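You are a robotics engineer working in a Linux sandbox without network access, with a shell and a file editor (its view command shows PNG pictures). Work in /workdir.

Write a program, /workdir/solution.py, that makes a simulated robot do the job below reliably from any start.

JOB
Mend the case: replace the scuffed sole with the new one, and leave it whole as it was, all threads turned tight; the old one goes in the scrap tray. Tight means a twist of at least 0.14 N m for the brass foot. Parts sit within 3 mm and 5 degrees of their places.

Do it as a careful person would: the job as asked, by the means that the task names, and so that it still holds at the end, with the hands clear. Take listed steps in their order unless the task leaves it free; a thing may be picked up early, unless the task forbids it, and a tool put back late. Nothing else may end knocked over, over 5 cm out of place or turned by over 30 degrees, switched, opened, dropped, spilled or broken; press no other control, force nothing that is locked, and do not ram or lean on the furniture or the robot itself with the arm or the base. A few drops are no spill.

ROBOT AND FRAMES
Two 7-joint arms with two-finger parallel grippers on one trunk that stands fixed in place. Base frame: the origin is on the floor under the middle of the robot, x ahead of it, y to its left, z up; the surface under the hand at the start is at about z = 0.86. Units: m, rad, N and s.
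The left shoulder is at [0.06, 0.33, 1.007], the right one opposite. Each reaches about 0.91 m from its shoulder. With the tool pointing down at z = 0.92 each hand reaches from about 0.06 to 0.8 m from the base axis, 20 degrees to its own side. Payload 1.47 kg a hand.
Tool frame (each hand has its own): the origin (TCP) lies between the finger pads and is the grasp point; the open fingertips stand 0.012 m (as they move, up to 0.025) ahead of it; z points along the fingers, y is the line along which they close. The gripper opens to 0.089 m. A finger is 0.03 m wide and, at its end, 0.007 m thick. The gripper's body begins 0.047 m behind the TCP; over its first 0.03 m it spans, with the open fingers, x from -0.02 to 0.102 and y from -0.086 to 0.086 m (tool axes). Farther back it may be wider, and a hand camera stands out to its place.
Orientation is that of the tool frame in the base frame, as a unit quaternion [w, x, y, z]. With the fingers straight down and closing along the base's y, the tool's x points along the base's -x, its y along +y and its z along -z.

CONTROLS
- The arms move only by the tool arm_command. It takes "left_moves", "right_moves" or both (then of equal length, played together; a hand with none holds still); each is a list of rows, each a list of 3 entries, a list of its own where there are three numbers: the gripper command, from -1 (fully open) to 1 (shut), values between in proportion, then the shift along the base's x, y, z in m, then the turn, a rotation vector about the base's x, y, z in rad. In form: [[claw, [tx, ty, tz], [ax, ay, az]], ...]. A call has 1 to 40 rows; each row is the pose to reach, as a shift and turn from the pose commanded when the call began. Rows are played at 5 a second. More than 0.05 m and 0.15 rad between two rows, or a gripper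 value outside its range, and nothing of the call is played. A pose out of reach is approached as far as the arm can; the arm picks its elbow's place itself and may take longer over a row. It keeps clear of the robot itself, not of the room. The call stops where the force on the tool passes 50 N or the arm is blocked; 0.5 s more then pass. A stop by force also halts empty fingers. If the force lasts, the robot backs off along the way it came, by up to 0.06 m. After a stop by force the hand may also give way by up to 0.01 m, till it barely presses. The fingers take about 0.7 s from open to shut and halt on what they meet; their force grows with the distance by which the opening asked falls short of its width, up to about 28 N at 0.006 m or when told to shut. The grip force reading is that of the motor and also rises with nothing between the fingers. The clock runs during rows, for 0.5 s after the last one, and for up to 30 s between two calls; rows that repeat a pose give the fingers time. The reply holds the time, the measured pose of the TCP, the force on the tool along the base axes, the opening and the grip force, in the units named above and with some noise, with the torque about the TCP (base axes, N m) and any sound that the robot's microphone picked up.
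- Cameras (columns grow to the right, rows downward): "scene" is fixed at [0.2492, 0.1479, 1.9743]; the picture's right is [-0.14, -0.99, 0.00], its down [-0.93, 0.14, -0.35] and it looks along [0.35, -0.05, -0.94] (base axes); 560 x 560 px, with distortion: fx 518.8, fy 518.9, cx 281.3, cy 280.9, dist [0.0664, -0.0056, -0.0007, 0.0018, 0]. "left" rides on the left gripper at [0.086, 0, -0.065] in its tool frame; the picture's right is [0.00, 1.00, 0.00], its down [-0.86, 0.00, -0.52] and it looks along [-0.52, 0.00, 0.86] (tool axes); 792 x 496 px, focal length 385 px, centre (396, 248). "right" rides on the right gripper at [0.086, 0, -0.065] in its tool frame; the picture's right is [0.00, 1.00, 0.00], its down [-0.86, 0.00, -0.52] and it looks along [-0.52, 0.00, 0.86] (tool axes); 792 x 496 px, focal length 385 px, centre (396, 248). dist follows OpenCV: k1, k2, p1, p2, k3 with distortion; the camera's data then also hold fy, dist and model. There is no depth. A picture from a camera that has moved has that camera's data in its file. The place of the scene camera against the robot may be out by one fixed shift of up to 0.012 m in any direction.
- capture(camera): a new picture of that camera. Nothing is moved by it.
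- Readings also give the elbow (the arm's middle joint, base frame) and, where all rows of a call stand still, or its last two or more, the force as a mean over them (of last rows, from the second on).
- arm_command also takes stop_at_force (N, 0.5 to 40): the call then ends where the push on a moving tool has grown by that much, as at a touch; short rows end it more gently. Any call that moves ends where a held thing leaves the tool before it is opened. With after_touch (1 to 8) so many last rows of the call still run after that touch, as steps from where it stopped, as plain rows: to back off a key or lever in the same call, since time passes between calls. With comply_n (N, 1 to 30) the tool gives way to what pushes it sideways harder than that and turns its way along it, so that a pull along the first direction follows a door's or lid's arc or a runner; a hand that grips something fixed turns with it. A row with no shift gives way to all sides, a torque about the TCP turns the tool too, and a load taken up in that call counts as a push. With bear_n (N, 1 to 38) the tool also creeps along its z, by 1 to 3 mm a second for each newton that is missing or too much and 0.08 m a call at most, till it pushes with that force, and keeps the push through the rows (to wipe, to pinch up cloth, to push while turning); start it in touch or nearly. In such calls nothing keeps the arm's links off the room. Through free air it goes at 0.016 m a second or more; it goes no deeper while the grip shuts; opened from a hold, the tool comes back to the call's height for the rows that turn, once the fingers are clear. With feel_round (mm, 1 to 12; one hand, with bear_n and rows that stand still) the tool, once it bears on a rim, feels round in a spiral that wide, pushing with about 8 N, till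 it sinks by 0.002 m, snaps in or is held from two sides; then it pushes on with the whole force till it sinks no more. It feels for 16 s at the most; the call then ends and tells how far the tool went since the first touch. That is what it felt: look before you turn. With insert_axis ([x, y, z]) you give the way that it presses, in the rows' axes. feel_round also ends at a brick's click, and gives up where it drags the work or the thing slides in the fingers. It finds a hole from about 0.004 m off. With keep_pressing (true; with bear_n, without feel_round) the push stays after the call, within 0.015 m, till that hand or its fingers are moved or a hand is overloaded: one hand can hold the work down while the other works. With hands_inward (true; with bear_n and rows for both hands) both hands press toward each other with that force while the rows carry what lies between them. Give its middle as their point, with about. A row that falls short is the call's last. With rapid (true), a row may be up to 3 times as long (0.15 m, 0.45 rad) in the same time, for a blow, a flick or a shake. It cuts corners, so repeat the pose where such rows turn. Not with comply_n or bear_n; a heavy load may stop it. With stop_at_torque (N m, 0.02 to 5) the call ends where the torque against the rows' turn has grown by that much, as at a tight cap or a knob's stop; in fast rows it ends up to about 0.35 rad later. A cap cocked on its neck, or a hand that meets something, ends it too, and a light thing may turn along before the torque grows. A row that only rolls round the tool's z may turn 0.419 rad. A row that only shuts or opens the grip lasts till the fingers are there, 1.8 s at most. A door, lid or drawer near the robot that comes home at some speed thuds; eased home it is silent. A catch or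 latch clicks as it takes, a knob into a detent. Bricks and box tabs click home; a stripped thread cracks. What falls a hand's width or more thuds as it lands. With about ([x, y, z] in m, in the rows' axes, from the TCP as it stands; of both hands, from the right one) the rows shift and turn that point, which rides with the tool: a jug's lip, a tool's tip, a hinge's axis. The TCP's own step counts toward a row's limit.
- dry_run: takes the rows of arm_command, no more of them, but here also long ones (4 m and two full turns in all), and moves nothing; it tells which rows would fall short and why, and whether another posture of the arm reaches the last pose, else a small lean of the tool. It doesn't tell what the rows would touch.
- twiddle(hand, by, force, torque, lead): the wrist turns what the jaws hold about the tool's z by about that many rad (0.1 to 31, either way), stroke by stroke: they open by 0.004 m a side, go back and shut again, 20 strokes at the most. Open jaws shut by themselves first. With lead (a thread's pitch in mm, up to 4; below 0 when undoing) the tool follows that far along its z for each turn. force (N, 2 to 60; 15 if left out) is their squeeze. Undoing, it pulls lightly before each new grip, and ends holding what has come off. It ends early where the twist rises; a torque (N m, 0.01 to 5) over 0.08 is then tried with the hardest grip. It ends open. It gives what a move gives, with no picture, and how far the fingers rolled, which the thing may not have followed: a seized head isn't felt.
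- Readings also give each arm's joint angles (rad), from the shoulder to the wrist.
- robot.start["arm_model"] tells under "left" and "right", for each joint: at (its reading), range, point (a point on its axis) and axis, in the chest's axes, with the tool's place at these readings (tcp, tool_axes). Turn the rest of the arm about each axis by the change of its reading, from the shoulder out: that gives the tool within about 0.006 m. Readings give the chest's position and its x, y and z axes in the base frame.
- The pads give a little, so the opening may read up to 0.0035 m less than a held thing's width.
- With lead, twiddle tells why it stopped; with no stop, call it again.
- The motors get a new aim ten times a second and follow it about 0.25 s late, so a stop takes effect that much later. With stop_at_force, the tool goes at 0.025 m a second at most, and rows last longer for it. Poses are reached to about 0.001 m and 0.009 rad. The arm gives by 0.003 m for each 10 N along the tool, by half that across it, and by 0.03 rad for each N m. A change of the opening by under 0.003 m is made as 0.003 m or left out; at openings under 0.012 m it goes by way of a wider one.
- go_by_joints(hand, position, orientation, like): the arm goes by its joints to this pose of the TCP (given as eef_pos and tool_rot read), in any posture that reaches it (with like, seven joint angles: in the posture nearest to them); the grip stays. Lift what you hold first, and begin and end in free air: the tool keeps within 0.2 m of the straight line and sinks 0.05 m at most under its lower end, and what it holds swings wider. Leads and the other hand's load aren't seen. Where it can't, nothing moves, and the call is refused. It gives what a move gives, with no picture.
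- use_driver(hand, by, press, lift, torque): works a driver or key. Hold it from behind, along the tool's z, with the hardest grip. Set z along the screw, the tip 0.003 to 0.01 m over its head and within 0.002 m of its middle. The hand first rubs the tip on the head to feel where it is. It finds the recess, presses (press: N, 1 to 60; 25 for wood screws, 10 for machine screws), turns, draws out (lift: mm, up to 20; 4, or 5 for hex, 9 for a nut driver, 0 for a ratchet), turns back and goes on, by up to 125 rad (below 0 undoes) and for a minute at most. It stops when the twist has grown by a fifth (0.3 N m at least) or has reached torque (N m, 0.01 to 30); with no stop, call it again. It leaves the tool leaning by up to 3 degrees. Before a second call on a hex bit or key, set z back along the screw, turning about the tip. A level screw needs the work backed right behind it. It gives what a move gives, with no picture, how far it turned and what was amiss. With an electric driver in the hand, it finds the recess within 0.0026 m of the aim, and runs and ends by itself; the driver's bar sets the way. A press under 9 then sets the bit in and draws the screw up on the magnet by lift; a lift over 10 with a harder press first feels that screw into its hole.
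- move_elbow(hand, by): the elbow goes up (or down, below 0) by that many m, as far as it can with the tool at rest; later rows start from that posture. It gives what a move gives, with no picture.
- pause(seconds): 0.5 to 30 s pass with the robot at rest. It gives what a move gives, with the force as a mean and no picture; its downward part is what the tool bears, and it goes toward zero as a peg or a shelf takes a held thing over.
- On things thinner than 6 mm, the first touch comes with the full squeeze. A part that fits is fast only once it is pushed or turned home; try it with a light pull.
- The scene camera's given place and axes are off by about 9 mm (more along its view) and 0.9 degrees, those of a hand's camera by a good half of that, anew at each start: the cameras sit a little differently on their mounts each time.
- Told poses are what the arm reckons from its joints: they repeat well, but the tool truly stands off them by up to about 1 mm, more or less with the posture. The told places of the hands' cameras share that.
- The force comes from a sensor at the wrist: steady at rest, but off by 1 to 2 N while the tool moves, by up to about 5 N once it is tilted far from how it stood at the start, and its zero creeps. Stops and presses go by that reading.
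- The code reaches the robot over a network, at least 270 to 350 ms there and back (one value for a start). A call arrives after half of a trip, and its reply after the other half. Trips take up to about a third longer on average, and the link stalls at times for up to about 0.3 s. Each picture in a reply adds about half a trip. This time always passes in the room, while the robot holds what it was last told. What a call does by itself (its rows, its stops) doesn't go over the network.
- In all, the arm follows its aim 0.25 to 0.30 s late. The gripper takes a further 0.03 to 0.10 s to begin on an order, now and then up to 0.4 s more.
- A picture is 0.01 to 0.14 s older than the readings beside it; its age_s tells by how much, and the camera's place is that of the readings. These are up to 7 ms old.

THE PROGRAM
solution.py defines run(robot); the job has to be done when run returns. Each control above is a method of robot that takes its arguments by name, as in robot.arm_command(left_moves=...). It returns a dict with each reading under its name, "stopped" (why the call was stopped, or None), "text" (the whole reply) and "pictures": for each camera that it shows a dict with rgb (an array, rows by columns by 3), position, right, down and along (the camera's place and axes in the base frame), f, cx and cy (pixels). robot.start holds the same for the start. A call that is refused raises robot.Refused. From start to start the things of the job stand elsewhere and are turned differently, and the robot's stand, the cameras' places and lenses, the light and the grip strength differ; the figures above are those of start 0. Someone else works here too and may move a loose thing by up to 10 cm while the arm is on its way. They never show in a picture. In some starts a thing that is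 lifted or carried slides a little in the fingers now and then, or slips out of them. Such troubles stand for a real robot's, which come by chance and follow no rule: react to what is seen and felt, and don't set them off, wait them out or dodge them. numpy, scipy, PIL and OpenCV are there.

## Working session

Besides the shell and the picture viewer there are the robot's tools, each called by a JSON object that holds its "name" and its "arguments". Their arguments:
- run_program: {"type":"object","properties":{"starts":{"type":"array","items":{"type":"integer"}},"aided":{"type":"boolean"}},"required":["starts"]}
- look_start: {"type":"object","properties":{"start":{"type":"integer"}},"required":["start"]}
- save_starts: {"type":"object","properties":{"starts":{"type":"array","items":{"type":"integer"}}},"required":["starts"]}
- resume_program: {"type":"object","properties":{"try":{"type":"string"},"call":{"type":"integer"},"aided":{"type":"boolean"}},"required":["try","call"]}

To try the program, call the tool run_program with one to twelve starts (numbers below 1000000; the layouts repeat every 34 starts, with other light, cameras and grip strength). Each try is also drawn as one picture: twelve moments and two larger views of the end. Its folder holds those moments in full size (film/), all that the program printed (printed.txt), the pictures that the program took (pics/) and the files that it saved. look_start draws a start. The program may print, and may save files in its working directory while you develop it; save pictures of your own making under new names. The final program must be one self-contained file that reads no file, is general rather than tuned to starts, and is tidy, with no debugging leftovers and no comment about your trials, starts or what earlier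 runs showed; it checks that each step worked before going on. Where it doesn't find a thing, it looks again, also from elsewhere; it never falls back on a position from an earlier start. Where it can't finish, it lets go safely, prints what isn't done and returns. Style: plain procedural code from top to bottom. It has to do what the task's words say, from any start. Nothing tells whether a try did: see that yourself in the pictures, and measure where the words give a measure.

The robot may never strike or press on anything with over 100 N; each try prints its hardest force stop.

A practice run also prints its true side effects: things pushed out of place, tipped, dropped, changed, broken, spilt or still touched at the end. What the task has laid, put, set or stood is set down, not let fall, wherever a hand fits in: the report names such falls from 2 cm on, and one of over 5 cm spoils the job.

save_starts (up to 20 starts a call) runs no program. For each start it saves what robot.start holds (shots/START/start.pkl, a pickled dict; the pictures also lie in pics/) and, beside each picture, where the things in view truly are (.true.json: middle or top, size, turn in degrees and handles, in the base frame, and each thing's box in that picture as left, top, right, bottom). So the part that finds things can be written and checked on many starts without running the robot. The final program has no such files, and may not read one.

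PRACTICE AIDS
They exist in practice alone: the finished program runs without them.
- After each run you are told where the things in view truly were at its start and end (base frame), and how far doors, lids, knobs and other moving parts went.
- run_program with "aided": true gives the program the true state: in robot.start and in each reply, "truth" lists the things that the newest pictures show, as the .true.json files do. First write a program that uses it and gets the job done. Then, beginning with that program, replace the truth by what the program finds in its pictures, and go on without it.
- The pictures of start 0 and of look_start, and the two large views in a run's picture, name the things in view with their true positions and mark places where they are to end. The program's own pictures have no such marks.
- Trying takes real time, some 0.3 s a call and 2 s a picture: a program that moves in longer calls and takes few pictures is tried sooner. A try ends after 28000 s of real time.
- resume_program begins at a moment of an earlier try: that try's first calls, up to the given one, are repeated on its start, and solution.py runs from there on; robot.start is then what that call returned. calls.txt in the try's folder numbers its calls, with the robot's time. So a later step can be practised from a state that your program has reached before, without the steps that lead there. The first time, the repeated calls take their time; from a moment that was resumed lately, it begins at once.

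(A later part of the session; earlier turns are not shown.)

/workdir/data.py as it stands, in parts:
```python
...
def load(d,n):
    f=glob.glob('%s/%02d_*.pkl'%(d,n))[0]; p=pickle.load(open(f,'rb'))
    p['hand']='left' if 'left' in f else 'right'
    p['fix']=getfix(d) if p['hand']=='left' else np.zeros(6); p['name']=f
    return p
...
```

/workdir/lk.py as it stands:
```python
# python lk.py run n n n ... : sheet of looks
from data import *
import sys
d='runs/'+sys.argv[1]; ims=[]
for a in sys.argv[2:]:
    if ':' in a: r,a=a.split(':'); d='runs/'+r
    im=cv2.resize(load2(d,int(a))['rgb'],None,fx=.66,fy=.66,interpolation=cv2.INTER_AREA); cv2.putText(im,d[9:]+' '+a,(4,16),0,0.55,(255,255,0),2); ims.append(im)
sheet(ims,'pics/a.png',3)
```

```bash
cd /workdir && python lk.py 027_start3060 159 157 027_start3065:136 027_start3091:563 && python - <<'E'
import pickle,glob,numpy as np
for r,n in (('027_start3060',159),('027_start3065',136),('027_start3091',563)):
    import os
    fs=sorted(glob.glob('runs/%s/v*.pk'%r))
    p=pickle.load(open(fs[0],'rb'))
    for f in fs[:8]:
        p=pickle.load(open(f,'rb'))
        for x in p['truth'] or []:
            if x['name'].startswith('repair'): print(r,x); break
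        else: continue
        break
E
```

```text
027_start3060 {'name': 'repair board', 'centre': [0.529, 0.373, 0.864], 'size': [0.28, 0.33, 0.008], 'yaw': -81.0, 'tilt': 0, 'foot_top_z': [0.86, 0.868]}
027_start3065 {'name': 'repair board', 'centre': [0.536, 0.361, 0.864], 'size': [0.28, 0.33, 0.008], 'yaw': -97.0, 'tilt': 0, 'foot_top_z': [0.86, 0.868]}
027_start3091 {'name': 'repair board', 'centre': [0.677, 0.368, 0.864], 'size': [0.28, 0.33, 0.008], 'yaw': -79.0, 'tilt': 0, 'foot_top_z': [0.86, 0.868]}
```

```bash
cd /workdir && cat src/b_see.py
```

```text
# ---------------------------------------------------------------- shapes
# A shape is a list of edge points, each with the cross-section of its edge, the way out of the
# material, and whether the material is brighter (1) or darker (-1) than what is seen beyond it.

def outline(half, corner, section, at=(0, 0, 0), hole=False, shade=0, step=0.004):
    """A rounded rectangle or circle; section holds (inset, height) pairs, the top edge first."""
    points, normals = [], []
    for quarter, signs in enumerate(([1, 1], [-1, 1], [-1, -1], [1, -1])):
        centre = np.multiply(signs, np.subtract(half, corner))
        count = 0 if corner < 0.002 else max(4, int(corner * 1.6 / step))
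        for angle in (quarter + (np.arange(count) + 0.5) / max(count, 1)) * np.pi / 2:
            normals.append([np.cos(angle), np.sin(angle)])
            points.append(centre + corner * np.array(normals[-1]))
        normal = np.array([-np.sin(quarter * np.pi / 2), np.cos(quarter * np.pi / 2)])
        along = np.array([-normal[1], normal[0]])
        length = -2 * centre @ along
        count = int(length / step + 1e-6)
        for s in (np.arange(count) + 0.5) / max(count, 1):
            normals.append(normal)
            points.append(centre + corner * normal + s * length * along)
    points = np.pad(points, ((0, 0), (0, 1))) + at
    out = np.pad(normals, ((0, 0), (0, 1))) * (-1 if hole else 1)
    section = np.array((section * 8)[:8])
    cut = points[:, None] - out[:, None] * section[:, :1] + UP * section[:, 1:]
    return {"cut": cut, "out": out, "shade": np.full(len(out), shade)}


def joined(*shapes):
    return {key: np.concatenate([shape[key] for shape in shapes]) for key in shapes[0]}


def circles(radius, section, **options):
    return joined(*[outline((radius, radius), radius, section, at=at, **options) for at in STUDS])


def eased(height, inset):
    return [(inset, height), (inset / 4, height - 0.0005), (0, height - 0.001), (0, 0.001), (inset / 2, 0)]


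PANEL = outline((0.0951, 0.0526), 0, [(0, 0)], shade=1)
RIM_EDGES = joined(outline(HALF, 0.012, eased(0.007, 0.0008), shade=-1),
                   outline(WINDOW, 0.004, eased(0.007, 0.0003), hole=True, shade=-1))
RIM = joined(RIM_EDGES, circles(0.0036, [(0, 0.007)], hole=True))
SOLE_EDGES = outline(HALF, 0.012, eased(0.005, 0.0008))
SOLE = joined(SOLE_EDGES, circles(0.0036, [(0, 0.005)], hole=True))
TRAY = outline((0.1335, 0.0935), 0.012, [(0.001, 0.03), (0, 0.028), (0.004, 0)], shade=-1, step=0.008)
FOOT = outline((0.011, 0.011), 0.011, [(0.003, 0.0148), (0.001, 0.013), (0, 0.0105), (0, 0.001), (0.0005, 0)], step=0.0015)


def stud_end():
    """What shows of a stud above the rim to a camera on its +x side."""
    rings = [outline((0.003, 0.003), 0.003, section, shade=1, step=0.0006) for section in
             [[(0.0006, 0.02), (0, 0.0194)]] + [[(0, z)] for z in np.linspace(0.0145, 0.0185, 6)]]
    keep = [rings[0]["out"][:, 0] < 0] + [abs(ring["out"][:, 0]) < 0.12 for ring in rings[1:]]
    return joined(*[{key: values[kept] for key, values in ring.items()} for ring, kept in zip(rings, keep)])


STUD = stud_end()

# How far a fitted pose may be off, in place (m) and turn (rad).
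LEVEL = (0.01, 0.01, 1e-5, 1e-4, 1e-4, 0.1)
KNOWN = (0.001, 0.001, 0.001, 0.01, 0.01, 0.01)
LOOSE = (0.01, 0.01, 0.004, 0.02, 0.02, 0.1)
ASKEW = (0.01, 0.01, 0.015, 0.1, 0.1, 0.1)
IN_HAND = (0.004, 0.004, 0.003, 0.06, 0.06, 0.1)


# ---------------------------------------------------------------- pictures

def make_view(picture, correction, gain, hand_pose, gap):
    """A white-balanced picture with its corrected camera and a mask of what the hand does not hide."""
    axes = np.array([picture["right"], picture["down"], picture["along"]]).T
    view = {"rgb": cv2.GaussianBlur(np.float32(picture["rgb"] * gain), (0, 0), 0.7),
            "told": (np.array(picture["position"]), axes), "f": picture["f"],
            "centre": np.array([picture["cx"], picture["cy"]]), "tool": hand_pose, "white": 255 * gain}
    view = corrected(view, correction)
    tip = 0.027 - 1.8 * gap ** 2
    clear = np.ones(view["rgb"].shape[:2], np.uint8)
    for side in (-1, 1):
        for outer, end in ((0.010, tip), (0.016, tip - 0.024), (0.028, tip - 0.04)):
            blank(clear, view, box(hand_pose, (-0.017, 0.017), side * (gap / 2 + np.array([-0.002, outer])), (end, -0.045)))
    view["clear"] = clear
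    return view


def corrected(view, correction):
    position, axes = view["told"]
    return dict(view, eye=position + axes @ correction[:3], axes=axes @ turn(correction[3:]))


def blank(mask, view, corners):
    hull = cv2.convexHull(np.clip(project(view, corners), -5000, 5000).astype(np.int32))
    cv2.fillConvexPoly(mask, hull, 0)


def project(view, points):
    local = (points - view["eye"]) @ view["axes"]
    return view["centre"] + view["f"] * local[..., :2] / np.maximum(local[..., 2:], 1e-3)


def on_plane(view, pixels, z):
    rays = np.c_[(pixels - view["centre"]) / view["f"], np.ones(len(pixels))] @ view["axes"].T
    return view["eye"] + rays * (z - view["eye"][2]) / rays[:, 2:]


def sample(image, pixels):
    pixels = np.clip(pixels, -9999, 9999).astype(np.float32)
    if pixels.ndim == 2:
        return sample(image, pixels[None])[0]
    return cv2.remap(image, pixels[..., 0], pixels[..., 1], cv2.INTER_LINEAR)


def plane_grid(centre, half, step, yaw=0.0):
    """Points of a level plane; columns run along its x and rows along its y."""
    x, y = (step * np.arange(-round(h / step), round(h / step) + 1) for h in half)
    return np.stack([*np.meshgrid(x, y), np.zeros((len(y), len(x)))], -1) @ about_z(yaw).T + centre


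CELL = 0.005
MAP = plane_grid(np.array([0.5, 0.1, TABLE]), (0.4, 0.7), CELL)


def from_above(view, grid):
    pixels = project(view, grid)
    return sample(view["rgb"], pixels), sample(view["clear"].astype(np.float32), pixels) > 0.99


def colour_at(view, points):
    """The median colour at these points, or None where too few of them are in sight."""
    colours, seen = from_above(view, points[None])
    return np.median(colours[seen], axis=0) + 1 if seen.mean() > 0.25 else None


# ---------------------------------------------------------------- finding shapes

def level_guesses(view, shape, centre, reach):
    """The likeliest level poses of a shape round a point, by the directions of the picture's edges."""
    top = shape["cut"][:, 0]
    step = 0.003 if reach > 0.2 else 0.002
    size = int(np.linalg.norm(top, axis=1).max() / step) + 2
    span = reach + size * step
    grid = plane_grid(centre + UP * top[0, 2], (span, span), step)
    image, seen = from_above(view, grid)
    image = cv2.GaussianBlur(np.log(image + 12), (0, 0), 0.8)
    image = image - 0.6 * image.mean(-1, keepdims=True)
    slope = cv2.Sobel(image, -1, 1, 0, scale=0.125) + 1j * cv2.Sobel(image, -1, 0, 1, scale=0.125)
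    field = (slope ** 2).sum(-1) * cv2.erode(seen.astype(np.uint8), np.ones((7, 7)))
    field = field / (abs(field) + 0.025 ** 2)
    field = cv2.GaussianBlur(np.dstack([field.real, field.imag]).astype(np.float32), (0, 0), 1.0)
    turns = [about_z(yaw) for yaw in np.radians(np.arange(0, 180, 3))]
    scores = []
    for axes in turns:
        cells = np.round(top @ axes.T / step).astype(int) + size
        angles = 2 * heading(axes @ shape["out"].T)
        pattern = np.zeros((2 * size + 1, 2 * size + 1, 2), np.float32)
        np.add.at(pattern, (cells[:, 1], cells[:, 0]), np.c_[np.cos(angles), np.sin(angles)])
        scores.append(cv2.matchTemplate(field, pattern, cv2.TM_CCORR))
    best, which = np.max(scores, 0), np.argmax(scores, 0)
    poses = []
    for _ in range(4):
        row, column = np.unravel_index(best.argmax(), best.shape)
        poses.append((at_height(grid[row + size, column + size], centre[2]), turns[which[row, column]]))
        cv2.circle(best, (int(column), int(row)), 4, -1e9, -1)
    return poses


def straight_edges(view):
    """The rays to both ends of the picture's longest straight edges."""
    image = np.log(view["rgb"] + 12)
    channels = 90 * image.mean(-1) - 240, 250 * (image[..., 0] - image[..., 2]) - 30
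    found = [cv2.createLineSegmentDetector().detect(np.clip(channel, 0, 255).astype(np.uint8))[0] for channel in channels]
    ends = np.concatenate([np.zeros((0, 1, 4))] + [lines for lines in found if lines is not None]).reshape(-1, 2, 2)
    ends = ends[np.argsort(-np.linalg.norm(ends[:, 0] - ends[:, 1], axis=1))]
    rays = np.dstack([(ends - view["centre"]) / view["f"], np.ones((len(ends), 2))]) @ view["axes"].T
    middles = np.clip(ends.mean(1), 0, np.array(view["clear"].shape[::-1]) - 1).astype(int)
    return unit(rays[view["clear"][middles[:, 1], middles[:, 0]] > 0][:60])


def askew_guesses(view, centre, reach):
    """Poses of a plate at any tilt round a point, each with three straight edges of the picture as its sides."""
    rays = straight_edges(view)
    sheets = unit(np.cross(rays[:, 0], rays[:, 1]))
    a, b, c = np.indices([len(rays)] * 3).reshape(3, -1)
    sides = np.c_[a, b, c][(a < c) & (b != a) & (b != c)]
    along = unit(np.cross(sheets[sides[:, 0]], sheets[sides[:, 2]]))
    normal = unit(np.cross(along, np.cross(along, sheets[sides[:, 1]])))
    normal *= np.sign(normal[:, 2:])
    axes = np.stack([along, np.cross(normal, along), normal], -1)
    ends = np.einsum("nsei,nij->nsej", rays[sides], axes)
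    facing = (ends[..., 2] < -0.1).all((1, 2)) & (normal[:, 2] > 0.15)
    axes, ends = axes[facing], ends[facing] / -ends[facing][..., 2:]
    guesses = []
    for half, quarter in ((HALF, np.eye(3)), (HALF[::-1], about_z(np.pi / 2))):
        points = ends * (2 * half[1] / (abs(ends[:, 0, 0, 1] - ends[:, 2, 0, 1]) + 1e-9))[:, None, None, None]
        x = points[:, 1, 0, 0] + half[0] * np.sign(points[:, ::2, :, 0].mean((1, 2)) - points[:, 1, 0, 0])
        middle = np.c_[x, points[:, ::2, 0, 1].mean(1), points[:, 0, 0, 2] - 0.004]
        places = view["eye"] + np.einsum("nij,nj->ni", axes, middle)
        lowest = places[:, 2] - abs(axes[:, 2, :2]) @ half
        likely = (abs(points - middle[:, None, None])[..., :2] < half + 0.004).all((1, 2, 3))
        likely &= (lowest > TABLE - 0.025) & (lowest < STUD_TOP + 0.015) & (apart(places.T, centre) < reach)
        lengths = np.linalg.norm(points[:, :, 0] - points[:, :, 1], axis=-1)
        guesses += zip(np.sqrt(lengths[likely]).sum(1), places[likely], axes[likely] @ quarter)
    poses = []
    for _, place, axes in sorted(guesses, key=lambda guess: -guess[0]):
        if len(poses) < 60 and all(np.linalg.norm(place - at) + 0.05 * abs(abs(axes.T @ other) - np.eye(3)).max() > 0.012 for at, other in poses):
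            poses.append((place, axes))
    return poses


def edges_near(view, shape, pose, reach):
    """For each edge point in sight: its place, the picture's normal there, and the offset to the edge."""
    cut = pose[0] + shape["cut"] @ pose[1].T
    out = shape["out"] @ pose[1].T
    pixels = project(view, cut)
    along = project(view, cut[:, 0] + 1e-4 * np.cross(pose[1][:, 2], out)) - pixels[:, 0]
    along /= np.linalg.norm(along, axis=1, keepdims=True) + 1e-12
    normal = along[:, ::-1] * [1, -1]
    normal *= np.sign(((project(view, cut[:, 0] + 1e-4 * out) - pixels[:, 0]) * normal).sum(1))[:, None]
    index = np.arange(len(cut))
    outermost = (pixels * normal[:, None]).sum(-1).argmax(1)
    points, pixels = cut[index, outermost], pixels[index, outermost]
    offsets = np.arange(-reach - 2, reach + 2.1, 0.5)
    lines = pixels[:, None] + offsets[:, None] * normal[:, None]
    seen = sample(view["clear"].astype(np.float32), lines) > 0.99
    colours = sum(sample(view["rgb"], lines + s * along[:, None]) for s in (-1.5, 0, 1.5)) / 3
    change = colours[:, 4:] - colours[:, :-4]
    brightness = (colours[:, 4:] + colours[:, :-4]).mean(-1) / 2 + 25
    strength = np.linalg.norm(change, axis=-1) * (seen[:, 4:] & seen[:, :-4])
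    strength *= change.mean(-1) * shape["shade"][:, None] <= 0
    offsets = offsets[2:-2]
    peak = (strength[:, 1:-1] >= strength[:, 2:]) & (strength[:, 1:-1] > strength[:, :-2])
    merit = peak * (np.sqrt(strength / brightness) * np.exp(-0.5 * (offsets / reach) ** 2))[:, 1:-1]
    k = merit.argmax(1) + 1
    before, here, after = (strength[index, k + d] for d in (-1, 0, 1))
    offset = offsets[k] + 0.25 * (before - after) / np.minimum(before + after - 2 * here, -1e-6)
    in_sight = seen[:, len(offsets) // 2 - 2:len(offsets) // 2 + 7].all(1)
    found = in_sight & (merit.max(1) > 0) & (here / brightness[index, k] > 0.06)
    return points, normal, offset, found, in_sight


def fit(view, shape, pose, slack=LEVEL, reaches=(10, 6, 4, 3, 2, 2)):
    """Snap a pose to the picture's edges; slack tells how far it may be off in place and turn.

    Returns the pose, the share of the edge points in sight that lie on an edge, and the share in sight."""
    place, axes = pose
    moved = np.zeros(6)
    for reach in reaches:
        points, normal, offset, found, _ = edges_near(view, shape, (place, axes), reach)
        rate = np.stack([((project(view, points + 1e-5 * e) - project(view, points)) * normal).sum(1) / 1e-5
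                         for e in np.eye(3)], 1)
        rate = np.c_[rate, np.cross(points - place, rate)][found]
        step = np.zeros(6)
        for scale in (0.5, 0.3, 0.2, 0.15):
            weight = 0.25 / (1 + ((offset[found] - rate @ step) / max(0.5, scale * reach)) ** 2) ** 1.5
            prior = 1 / np.square(slack)
            step = np.linalg.solve(rate.T @ (rate * weight[:, None]) + np.diag(prior),
                                   rate.T @ (weight * offset[found]) - prior * moved)
        moved += step
        place, axes = place + step[:3], turn(step[3:]) @ axes
    _, _, offset, found, in_sight = edges_near(view, shape, (place, axes), 3)
    return (place, axes), (found & (abs(offset) < 1.3)).sum() / max(in_sight.sum(), 1), in_sight.mean()


def score_of(result):
    return result[1]


def best_fit(view, shape, guesses, slack, accept):
    """The best acceptable pose that these guesses snap to, and its score; or (None, 0)."""
    best = None, 0
    for guess in guesses:
        pose, on_edge, in_sight = fit(view, shape, guess, slack, (14, 10, 8, 6, 4, 3, 2, 2))
        if on_edge > 0.55 and in_sight > 0.45 and on_edge * in_sight > best[1] and accept(view, pose):
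            best = pose, on_edge * in_sight
    return best


def locate(view, shape, centre, reach, accept):
    """The pose of a shape that lies level near a point, and its score."""
    return best_fit(view, shape, level_guesses(view, shape, centre, reach), LOOSE, accept)


def stud_near(view, place):
    """Where the stud that should stand at this place on the case truly is, as far as the picture tells."""
    axes = about_z(heading(view["eye"] - place))
    fits = [fit(view, STUD, (place + [x, y, 0], axes), (0.001, 0.001, 1e-5, 1e-4, 1e-4, 1e-4), (5, 4, 3, 2, 2))
            for x in (0, -0.0014, 0.0014) for y in (0, -0.0014, 0.0014)]
    (found, _), on_edge, in_sight = max(fits, key=lambda result: result[1] * result[2])
    note("stud", np.round((found - place)[:2] * 1000, 2), round(on_edge, 2), round(in_sight, 2))
    return found if on_edge * in_sight > 0.55 else place


def table_colour(view):
    """The colour of the bare table in this picture."""
    image, seen = from_above(view, plane_grid(np.array([0.55, 0.1, TABLE]), (0.25, 0.55), 0.005))
    colours = image[seen] + 1
    woody = (colours[:, 0] > 1.2 * colours[:, 2]) & (colours[:, 0] < 1.55 * colours[:, 1]) & (colours[:, 1] > 60)
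    return np.median(colours[woody], axis=0) if woody.sum() > 30 else None


def patch(pose, xs, ys, z):
    return pose[0] + np.array([[x, y, z] for x in xs for y in ys]) @ pose[1].T


def is_rim(view, pose):
    """Black or grey bars, darker than what shows between them, unless the rim leans on the dark case."""
    bars = colour_at(view, patch(pose, np.linspace(-0.06, 0.06, 9), (-BAR, BAR), 0.007))
    window = WOOD if tilt_of(pose) > 0.3 else colour_at(view, patch(pose, np.linspace(-0.07, 0.07, 9), (-0.02, 0, 0.02), 0))
    return bars is not None and window is not None and bars[0] < min(0.75 * window[0], max(1.5 * bars[2], 85))


def is_sole(view, pose):
    """A brown plate whose middle, where it is in sight, has a knob."""
    plain = colour_at(view, patch(pose, np.linspace(-0.06, 0.06, 9), (-BAR, BAR), 0.005))
    if plain is None or not 1.3 * plain[2] < plain[0] < 1.9 * plain[1]:
        return False
    around = np.linspace(-0.007, 0.007, 5)
    knob, seen = from_above(view, box(pose, around, around, (0.012, 0.02))[None])
    _, green, blue = knob[seen].T
    return seen.mean() < 0.5 or ((blue < 0.7 * plain[2]) & (green > 1.45 * blue)).mean() > 0.2


def is_panel(view, pose):
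    """The case's bare underside, with a green edge round it."""
    edge = colour_at(view, patch(pose, np.linspace(-0.08, 0.08, 9), (-0.057, 0.057), 0))
    return edge is not None and edge[1] > edge[0]


def is_loose_sole(view, pose):
    """A sole whose holes show dark."""
    around = np.linspace(-0.001, 0.001, 3)
    holes = [[colour_at(view, patch(pose, x + size * around, y + size * around, 0.005)) for size in (1, 7)]
             for x, y, _ in STUDS]
    dark = [hole.sum() < 0.85 * ring.sum() for hole, ring in holes if hole is not None and ring is not None]
    return is_sole(view, pose) and sum(dark) >= max(2, len(dark) - 1)


def is_tray(view, pose):
    wall = colour_at(view, patch(pose, np.linspace(-0.1, 0.1, 9), (-0.085, 0.085), 0.02))
    return wall is not None and wall[0] > 1.6 * wall[1]


def hiding(view, pieces):
    """The view without what lies behind these convex pieces."""
    clear = view["clear"].copy()
    for piece in pieces:
        blank(clear, view, piece)
    return dict(view, clear=clear)


def box(pose, xs, ys, zs):
    return np.concatenate([patch(pose, xs, ys, z) for z in zs])


def brass_spots(view, centre, half, yaw=0.0):
    """Where brass things of a foot's size are on a level plane, the clearest first."""
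    grid = plane_grid(centre, half, 0.001, yaw)
    image, seen = from_above(view, grid)
    ratio = (image + 4) / WOOD
    brass = seen & (ratio[..., 2] < 0.66 * ratio[..., 1]) & (ratio[..., 1] > 0.68 * ratio[..., 0])
    discs = [cv2.getStructuringElement(cv2.MORPH_ELLIPSE, (size, size)) for size in (2, 17, 21)]
    brass = cv2.morphologyEx(brass.astype(np.uint8), cv2.MORPH_OPEN, discs[0])
    # Where brass mirrors a lamp it loses its colour.
    glint = (ratio[..., 1] > 1.05) & (cv2.morphologyEx(brass, cv2.MORPH_CLOSE, discs[1]) > 0)
    glint |= ((image / view["white"])[..., :2] > [0.93, 0.8]).all(-1) & (ratio[..., 1] > 1.25) & (cv2.dilate(brass, discs[2]) > 0)
    brass = (brass | glint & seen).astype(np.float32)
    share = cv2.filter2D(brass, -1, discs[2] / discs[2].sum(), borderType=cv2.BORDER_CONSTANT)
    wider = cv2.boxFilter(brass, -1, (45, 45), borderType=cv2.BORDER_CONSTANT)
    share = cv2.GaussianBlur(share, (0, 0), 2) * (wider < 0.55)
    spots = []
    while share.max() > 0.36 and len(spots) < 8:
        row, column = np.unravel_index(share.argmax(), share.shape)
        spots.append(grid[row, column])
        cv2.circle(share, (int(column), int(row)), 20, 0, -1)
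    return spots


def bore_shows(view, place):
    """Whether the foot that stands at this place has its threaded hole on top."""
    bore = outline((0.003, 0.003), 0.003, [(0, 0.016)], hole=True, shade=1, step=0.0008)
    fits = [fit(view, bore, (place + [x, y, 0], np.eye(3)), (0.001, 0.001, 1e-5, 1e-4, 1e-4, 1e-4), (5, 4, 3, 2, 2))
            for x in (0, -0.0014, 0.0014) for y in (0, -0.0014, 0.0014)]
    note("bore", round(max(on_edge for _, on_edge, _ in fits), 2))
    return max(on_edge for _, on_edge, _ in fits) > 0.85


def bare_table(views):
    """Which points of the map most pictures show as bare table."""
    votes = np.zeros(MAP.shape[:2])
    for view in views:
        image, seen = from_above(view, MAP)
        wood = table_colour(view)
        if wood is not None:
            ratio = np.log((image + 1) / wood)
            alike = (abs(np.diff(ratio)) < [0.11, 0.19]).all(-1) & (abs(ratio.mean(-1) + 0.05) < 0.6)
            sheen = (ratio > [-0.03, 0.03, 0.03]).all(-1)
            votes += seen * ((alike | sheen) * 2 - 1)
    _, parts = cv2.connectedComponents(cv2.medianBlur((votes > 0).astype(np.uint8), 5), connectivity=4)
    return (parts == 1 + np.bincount(parts.ravel(), minlength=2)[1:].argmax()).astype(np.uint8)


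def scuff_correction(views, pose):
    """How the camera sits on its mount, from where the views agree on the old sole's scuff marks."""
    step, size, top = 0.0004, 16, pose[0][2] + 0.005
    grid = plane_grid(at_height(pose[0], top), (0.115, 0.07), step, yaw_of(pose))
    local = abs((grid - pose[0]) @ pose[1])
    inside = ((local[..., 0] < 0.07) & (local[..., 0] > 0.021) & (local[..., 1] < 0.028)).astype(np.uint8)
    correction = np.zeros(6)
    for reach in (55, 8, 4):
        views = [corrected(view, correction) for view in views]
        images = [cv2.GaussianBlur(from_above(view, grid)[0].mean(-1), (0, 0), 0.8) for view in views]
        marks = cv2.goodFeaturesToTrack(images[0], 60, 0.02, 8, mask=inside, blockSize=9)
        sightings = []
        for mark, (x, y) in enumerate([] if marks is None else marks.reshape(-1, 2).astype(int)):
            template = images[0][y - size:y + size + 1, x - size:x + size + 1]
            for number, image in enumerate(images):
                wide = size + reach
                match = cv2.matchTemplate(image[y - wide:y + wide + 1, x - wide:x + wide + 1], template,
                                          cv2.TM_CCOEFF_NORMED)
                row, column = np.unravel_index(match.argmax(), match.shape)
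                if match[row, column] > 0.8 and 0 < min(row, column) and max(row, column) < 2 * reach:
                    moved = [index - reach + 0.5 * (a - c) / min(a + c - 2 * b, -1e-6) for index, (a, b, c) in
                             ((column, match[row, column - 1:column + 2]), (row, match[row - 1:row + 2, column]))]
                    point = grid[y, x] + step * pose[1][:, :2] @ moved
                    sightings.append((mark, number, *project(views[number], point)))
        if len(sightings) < 10 * len(views):
            return None
        sightings = np.array(sightings)
        mark, number = sightings[:, :2].astype(int).T

        def disagreement(trial):
            points = np.zeros((len(sightings), 3))
            for n, view in enumerate(views):
                points[number == n] = on_plane(corrected(view, trial), sightings[number == n, 2:], top)
            means = np.stack([np.bincount(mark, p) / np.maximum(np.bincount(mark), 1) for p in points.T], 1)
            return np.r_[(points - means[mark])[:, :2].ravel() / 0.0003, trial[:3] / 0.005, trial[3:] / 0.01]

        result = least_squares(disagreement, correction, loss="cauchy", x_scale=0.001)
        correction = result.x
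    agreed = np.bincount(number, abs(result.fun[:-6]).reshape(-1, 2).max(1) < 2, len(views))
    return correction if agreed.min() >= 5 else None
```

View /workdir/pics/a.png

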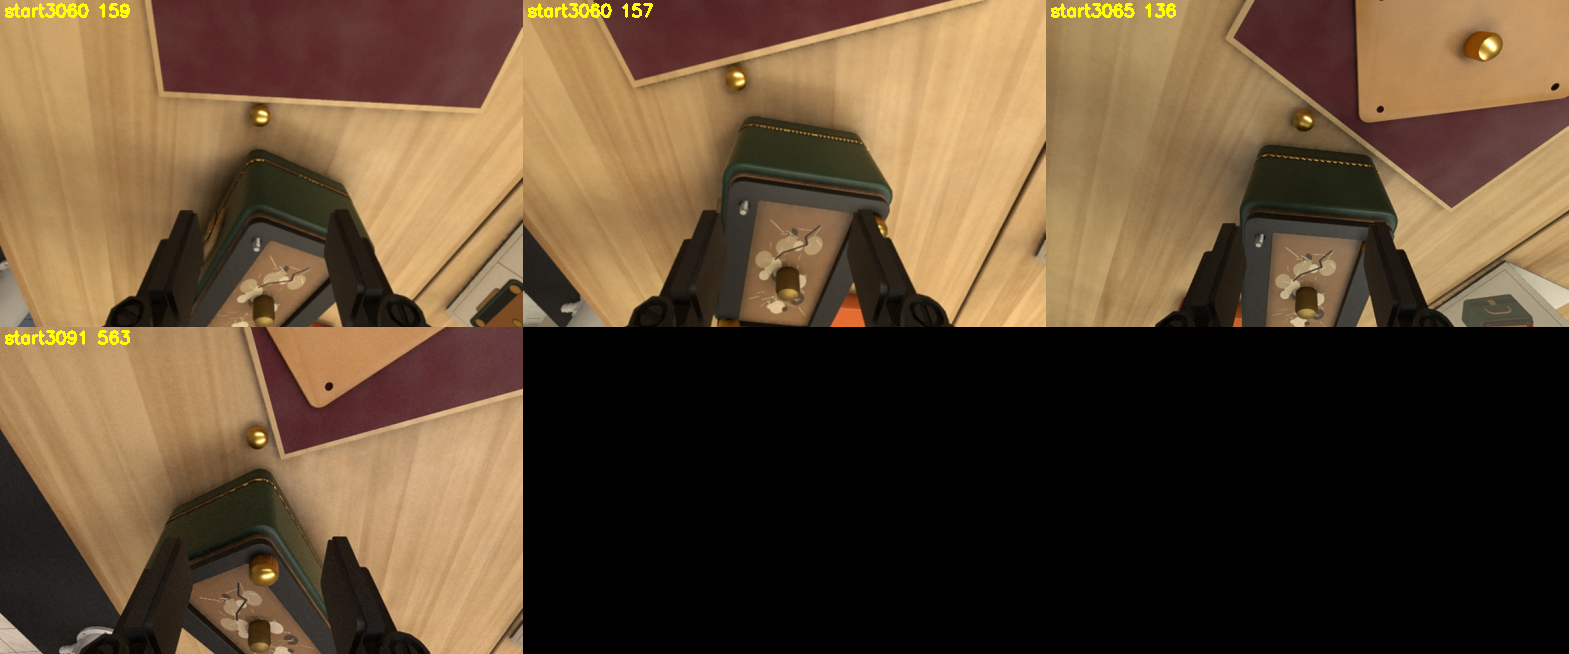

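```bash
cd /workdir && for r in 027_start3060:150:200 027_start3065:130:175 027_start3091:555:600; do IFS=: read a b c <<< "$r"; echo == $a; awk -v b="#$b " -v c="#$c " 'index($0,b)==1{p=1} index($0,c)==1{p=0} p' runs/$a/log.txt | grep -E "fetch |_force': 4.0|foot seen" | cut -c1-150; done
```

```text
== 027_start3060
     foot seen [491.2 211.9 860. ]
     foot seen [491.  211.9 860. ]
     fetch 68.0 -0.37 0.026 0.019
#163 t=327.4 l 17r [0.10 [ -7.5 -18.1 -49. ] 0.0 0.0 0.0]{'_force': 4.0} -> p=[497.1 225.9 895.8] f=67.57 l=21.84 F=[-0.2, 0.4, 1.2] T=[0.04, -0.03, -
     foot seen [490.7 212.  860. ]
     fetch 90.0 -0.37 0.033 0.02
#176 t=349.2 l 17r [0.10 [ -0.  -19.9 -49.8] 0.0 0.0 0.0]{'_force': 4.0} -> p=[491.5 226.5 895.8] f=89.92 l=21.68 F=[-0.3, 0.2, 0.7] T=[0.05, -0.04, -
     foot seen [490.6 212.5 860. ]
     fetch 112.0 -0.37 0.03 0.014
#189 t=371.4 l 17r [0.10 [  7.5 -18.2 -49.2] 0.0 0.0 0.0]{'_force': 4.0} -> p=[486.1 227.4 895.9] f=112.65 l=21.47 F=[-0.4, 0.4, 1.4] T=[0.05, -0.02, 
     foot seen [490.2 212.6 860. ]
     fetch 135.0 -0.37 0.024 0.011
== 027_start3065
     foot seen [454.6 215.5 860. ]
     foot seen [454.2 216.4 860. ]
     fetch 112.0 -0.37 0.034 0.022
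#140 t=285.2 l 17r [0.10 [  7.6 -18.3 -49.6] 0.0 0.0 0.0]{'_force': 4.0} -> p=[448.6 231.1 896. ] f=112.75 l=21.70 F=[0.5, -0.8, 0.3] T=[0.18, -0.02, 
     foot seen [454.3 215.7 860. ]
     fetch 90.0 -0.37 0.006 0.012
#153 t=308.4 l 17r [0.10 [ -0.  -19.9 -49.7] 0.0 0.0 0.0]{'_force': 4.0} -> p=[454.8 230.3 896.1] f=90.08 l=21.76 F=[0.2, -1.0, 0.4] T=[0.15, 0.04, -0
     foot seen [454.4 216.1 860. ]
     fetch 135.0 -0.37 0.018 0.013
#166 t=331.1 l 17r [0.10 [ 14.  -14.  -49.4] 0.0 0.0 0.0]{'_force': 4.0} -> p=[444. 227. 896.] f=134.86 l=21.65 F=[-0.8, -1.5, 0.6] T=[0.17, -0.06, 0.
== 027_start3091
     foot seen [521.8 227.5 860. ]
     foot seen [521.8 228.4 860. ]
     fetch 112.0 -0.37 0.032 0.02
#567 t=1067.0 l 17r [0.10 [  7.5 -18.2 -49.2] 0.0 0.0 0.0]{'_force': 4.0} -> p=[515.6 241.6 895.6] f=112.26 l=21.78 F=[0.1, 0.7, -0.3] T=[-0.13, 0.01,
     foot seen [521.  227.8 860. ]
     fetch 90.0 -0.37 0.019 0.018
#580 t=1088.5 l 17r [0.10 [ -0.  -19.8 -49.5] 0.0 0.0 0.0]{'_force': 4.0} -> p=[521.5 243.1 895.6] f=90.25 l=21.76 F=[0.2, 0.6, -0.1] T=[-0.1, 0.03, 0
     foot seen [521.5 227.7 860. ]
     fetch 67.0 -0.2 0.015 0.011
#593 t=1109.7 l 17r [0.10 [ -3.8  -9.2 -49. ] 0.0 0.0 0.0]{'_force': 4.0} -> p=[525.8 238.2 894.4] f=67.38 l=11.65 F=[-0.2, 0.4, 0.2] T=[-0.07, -0.02,
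```

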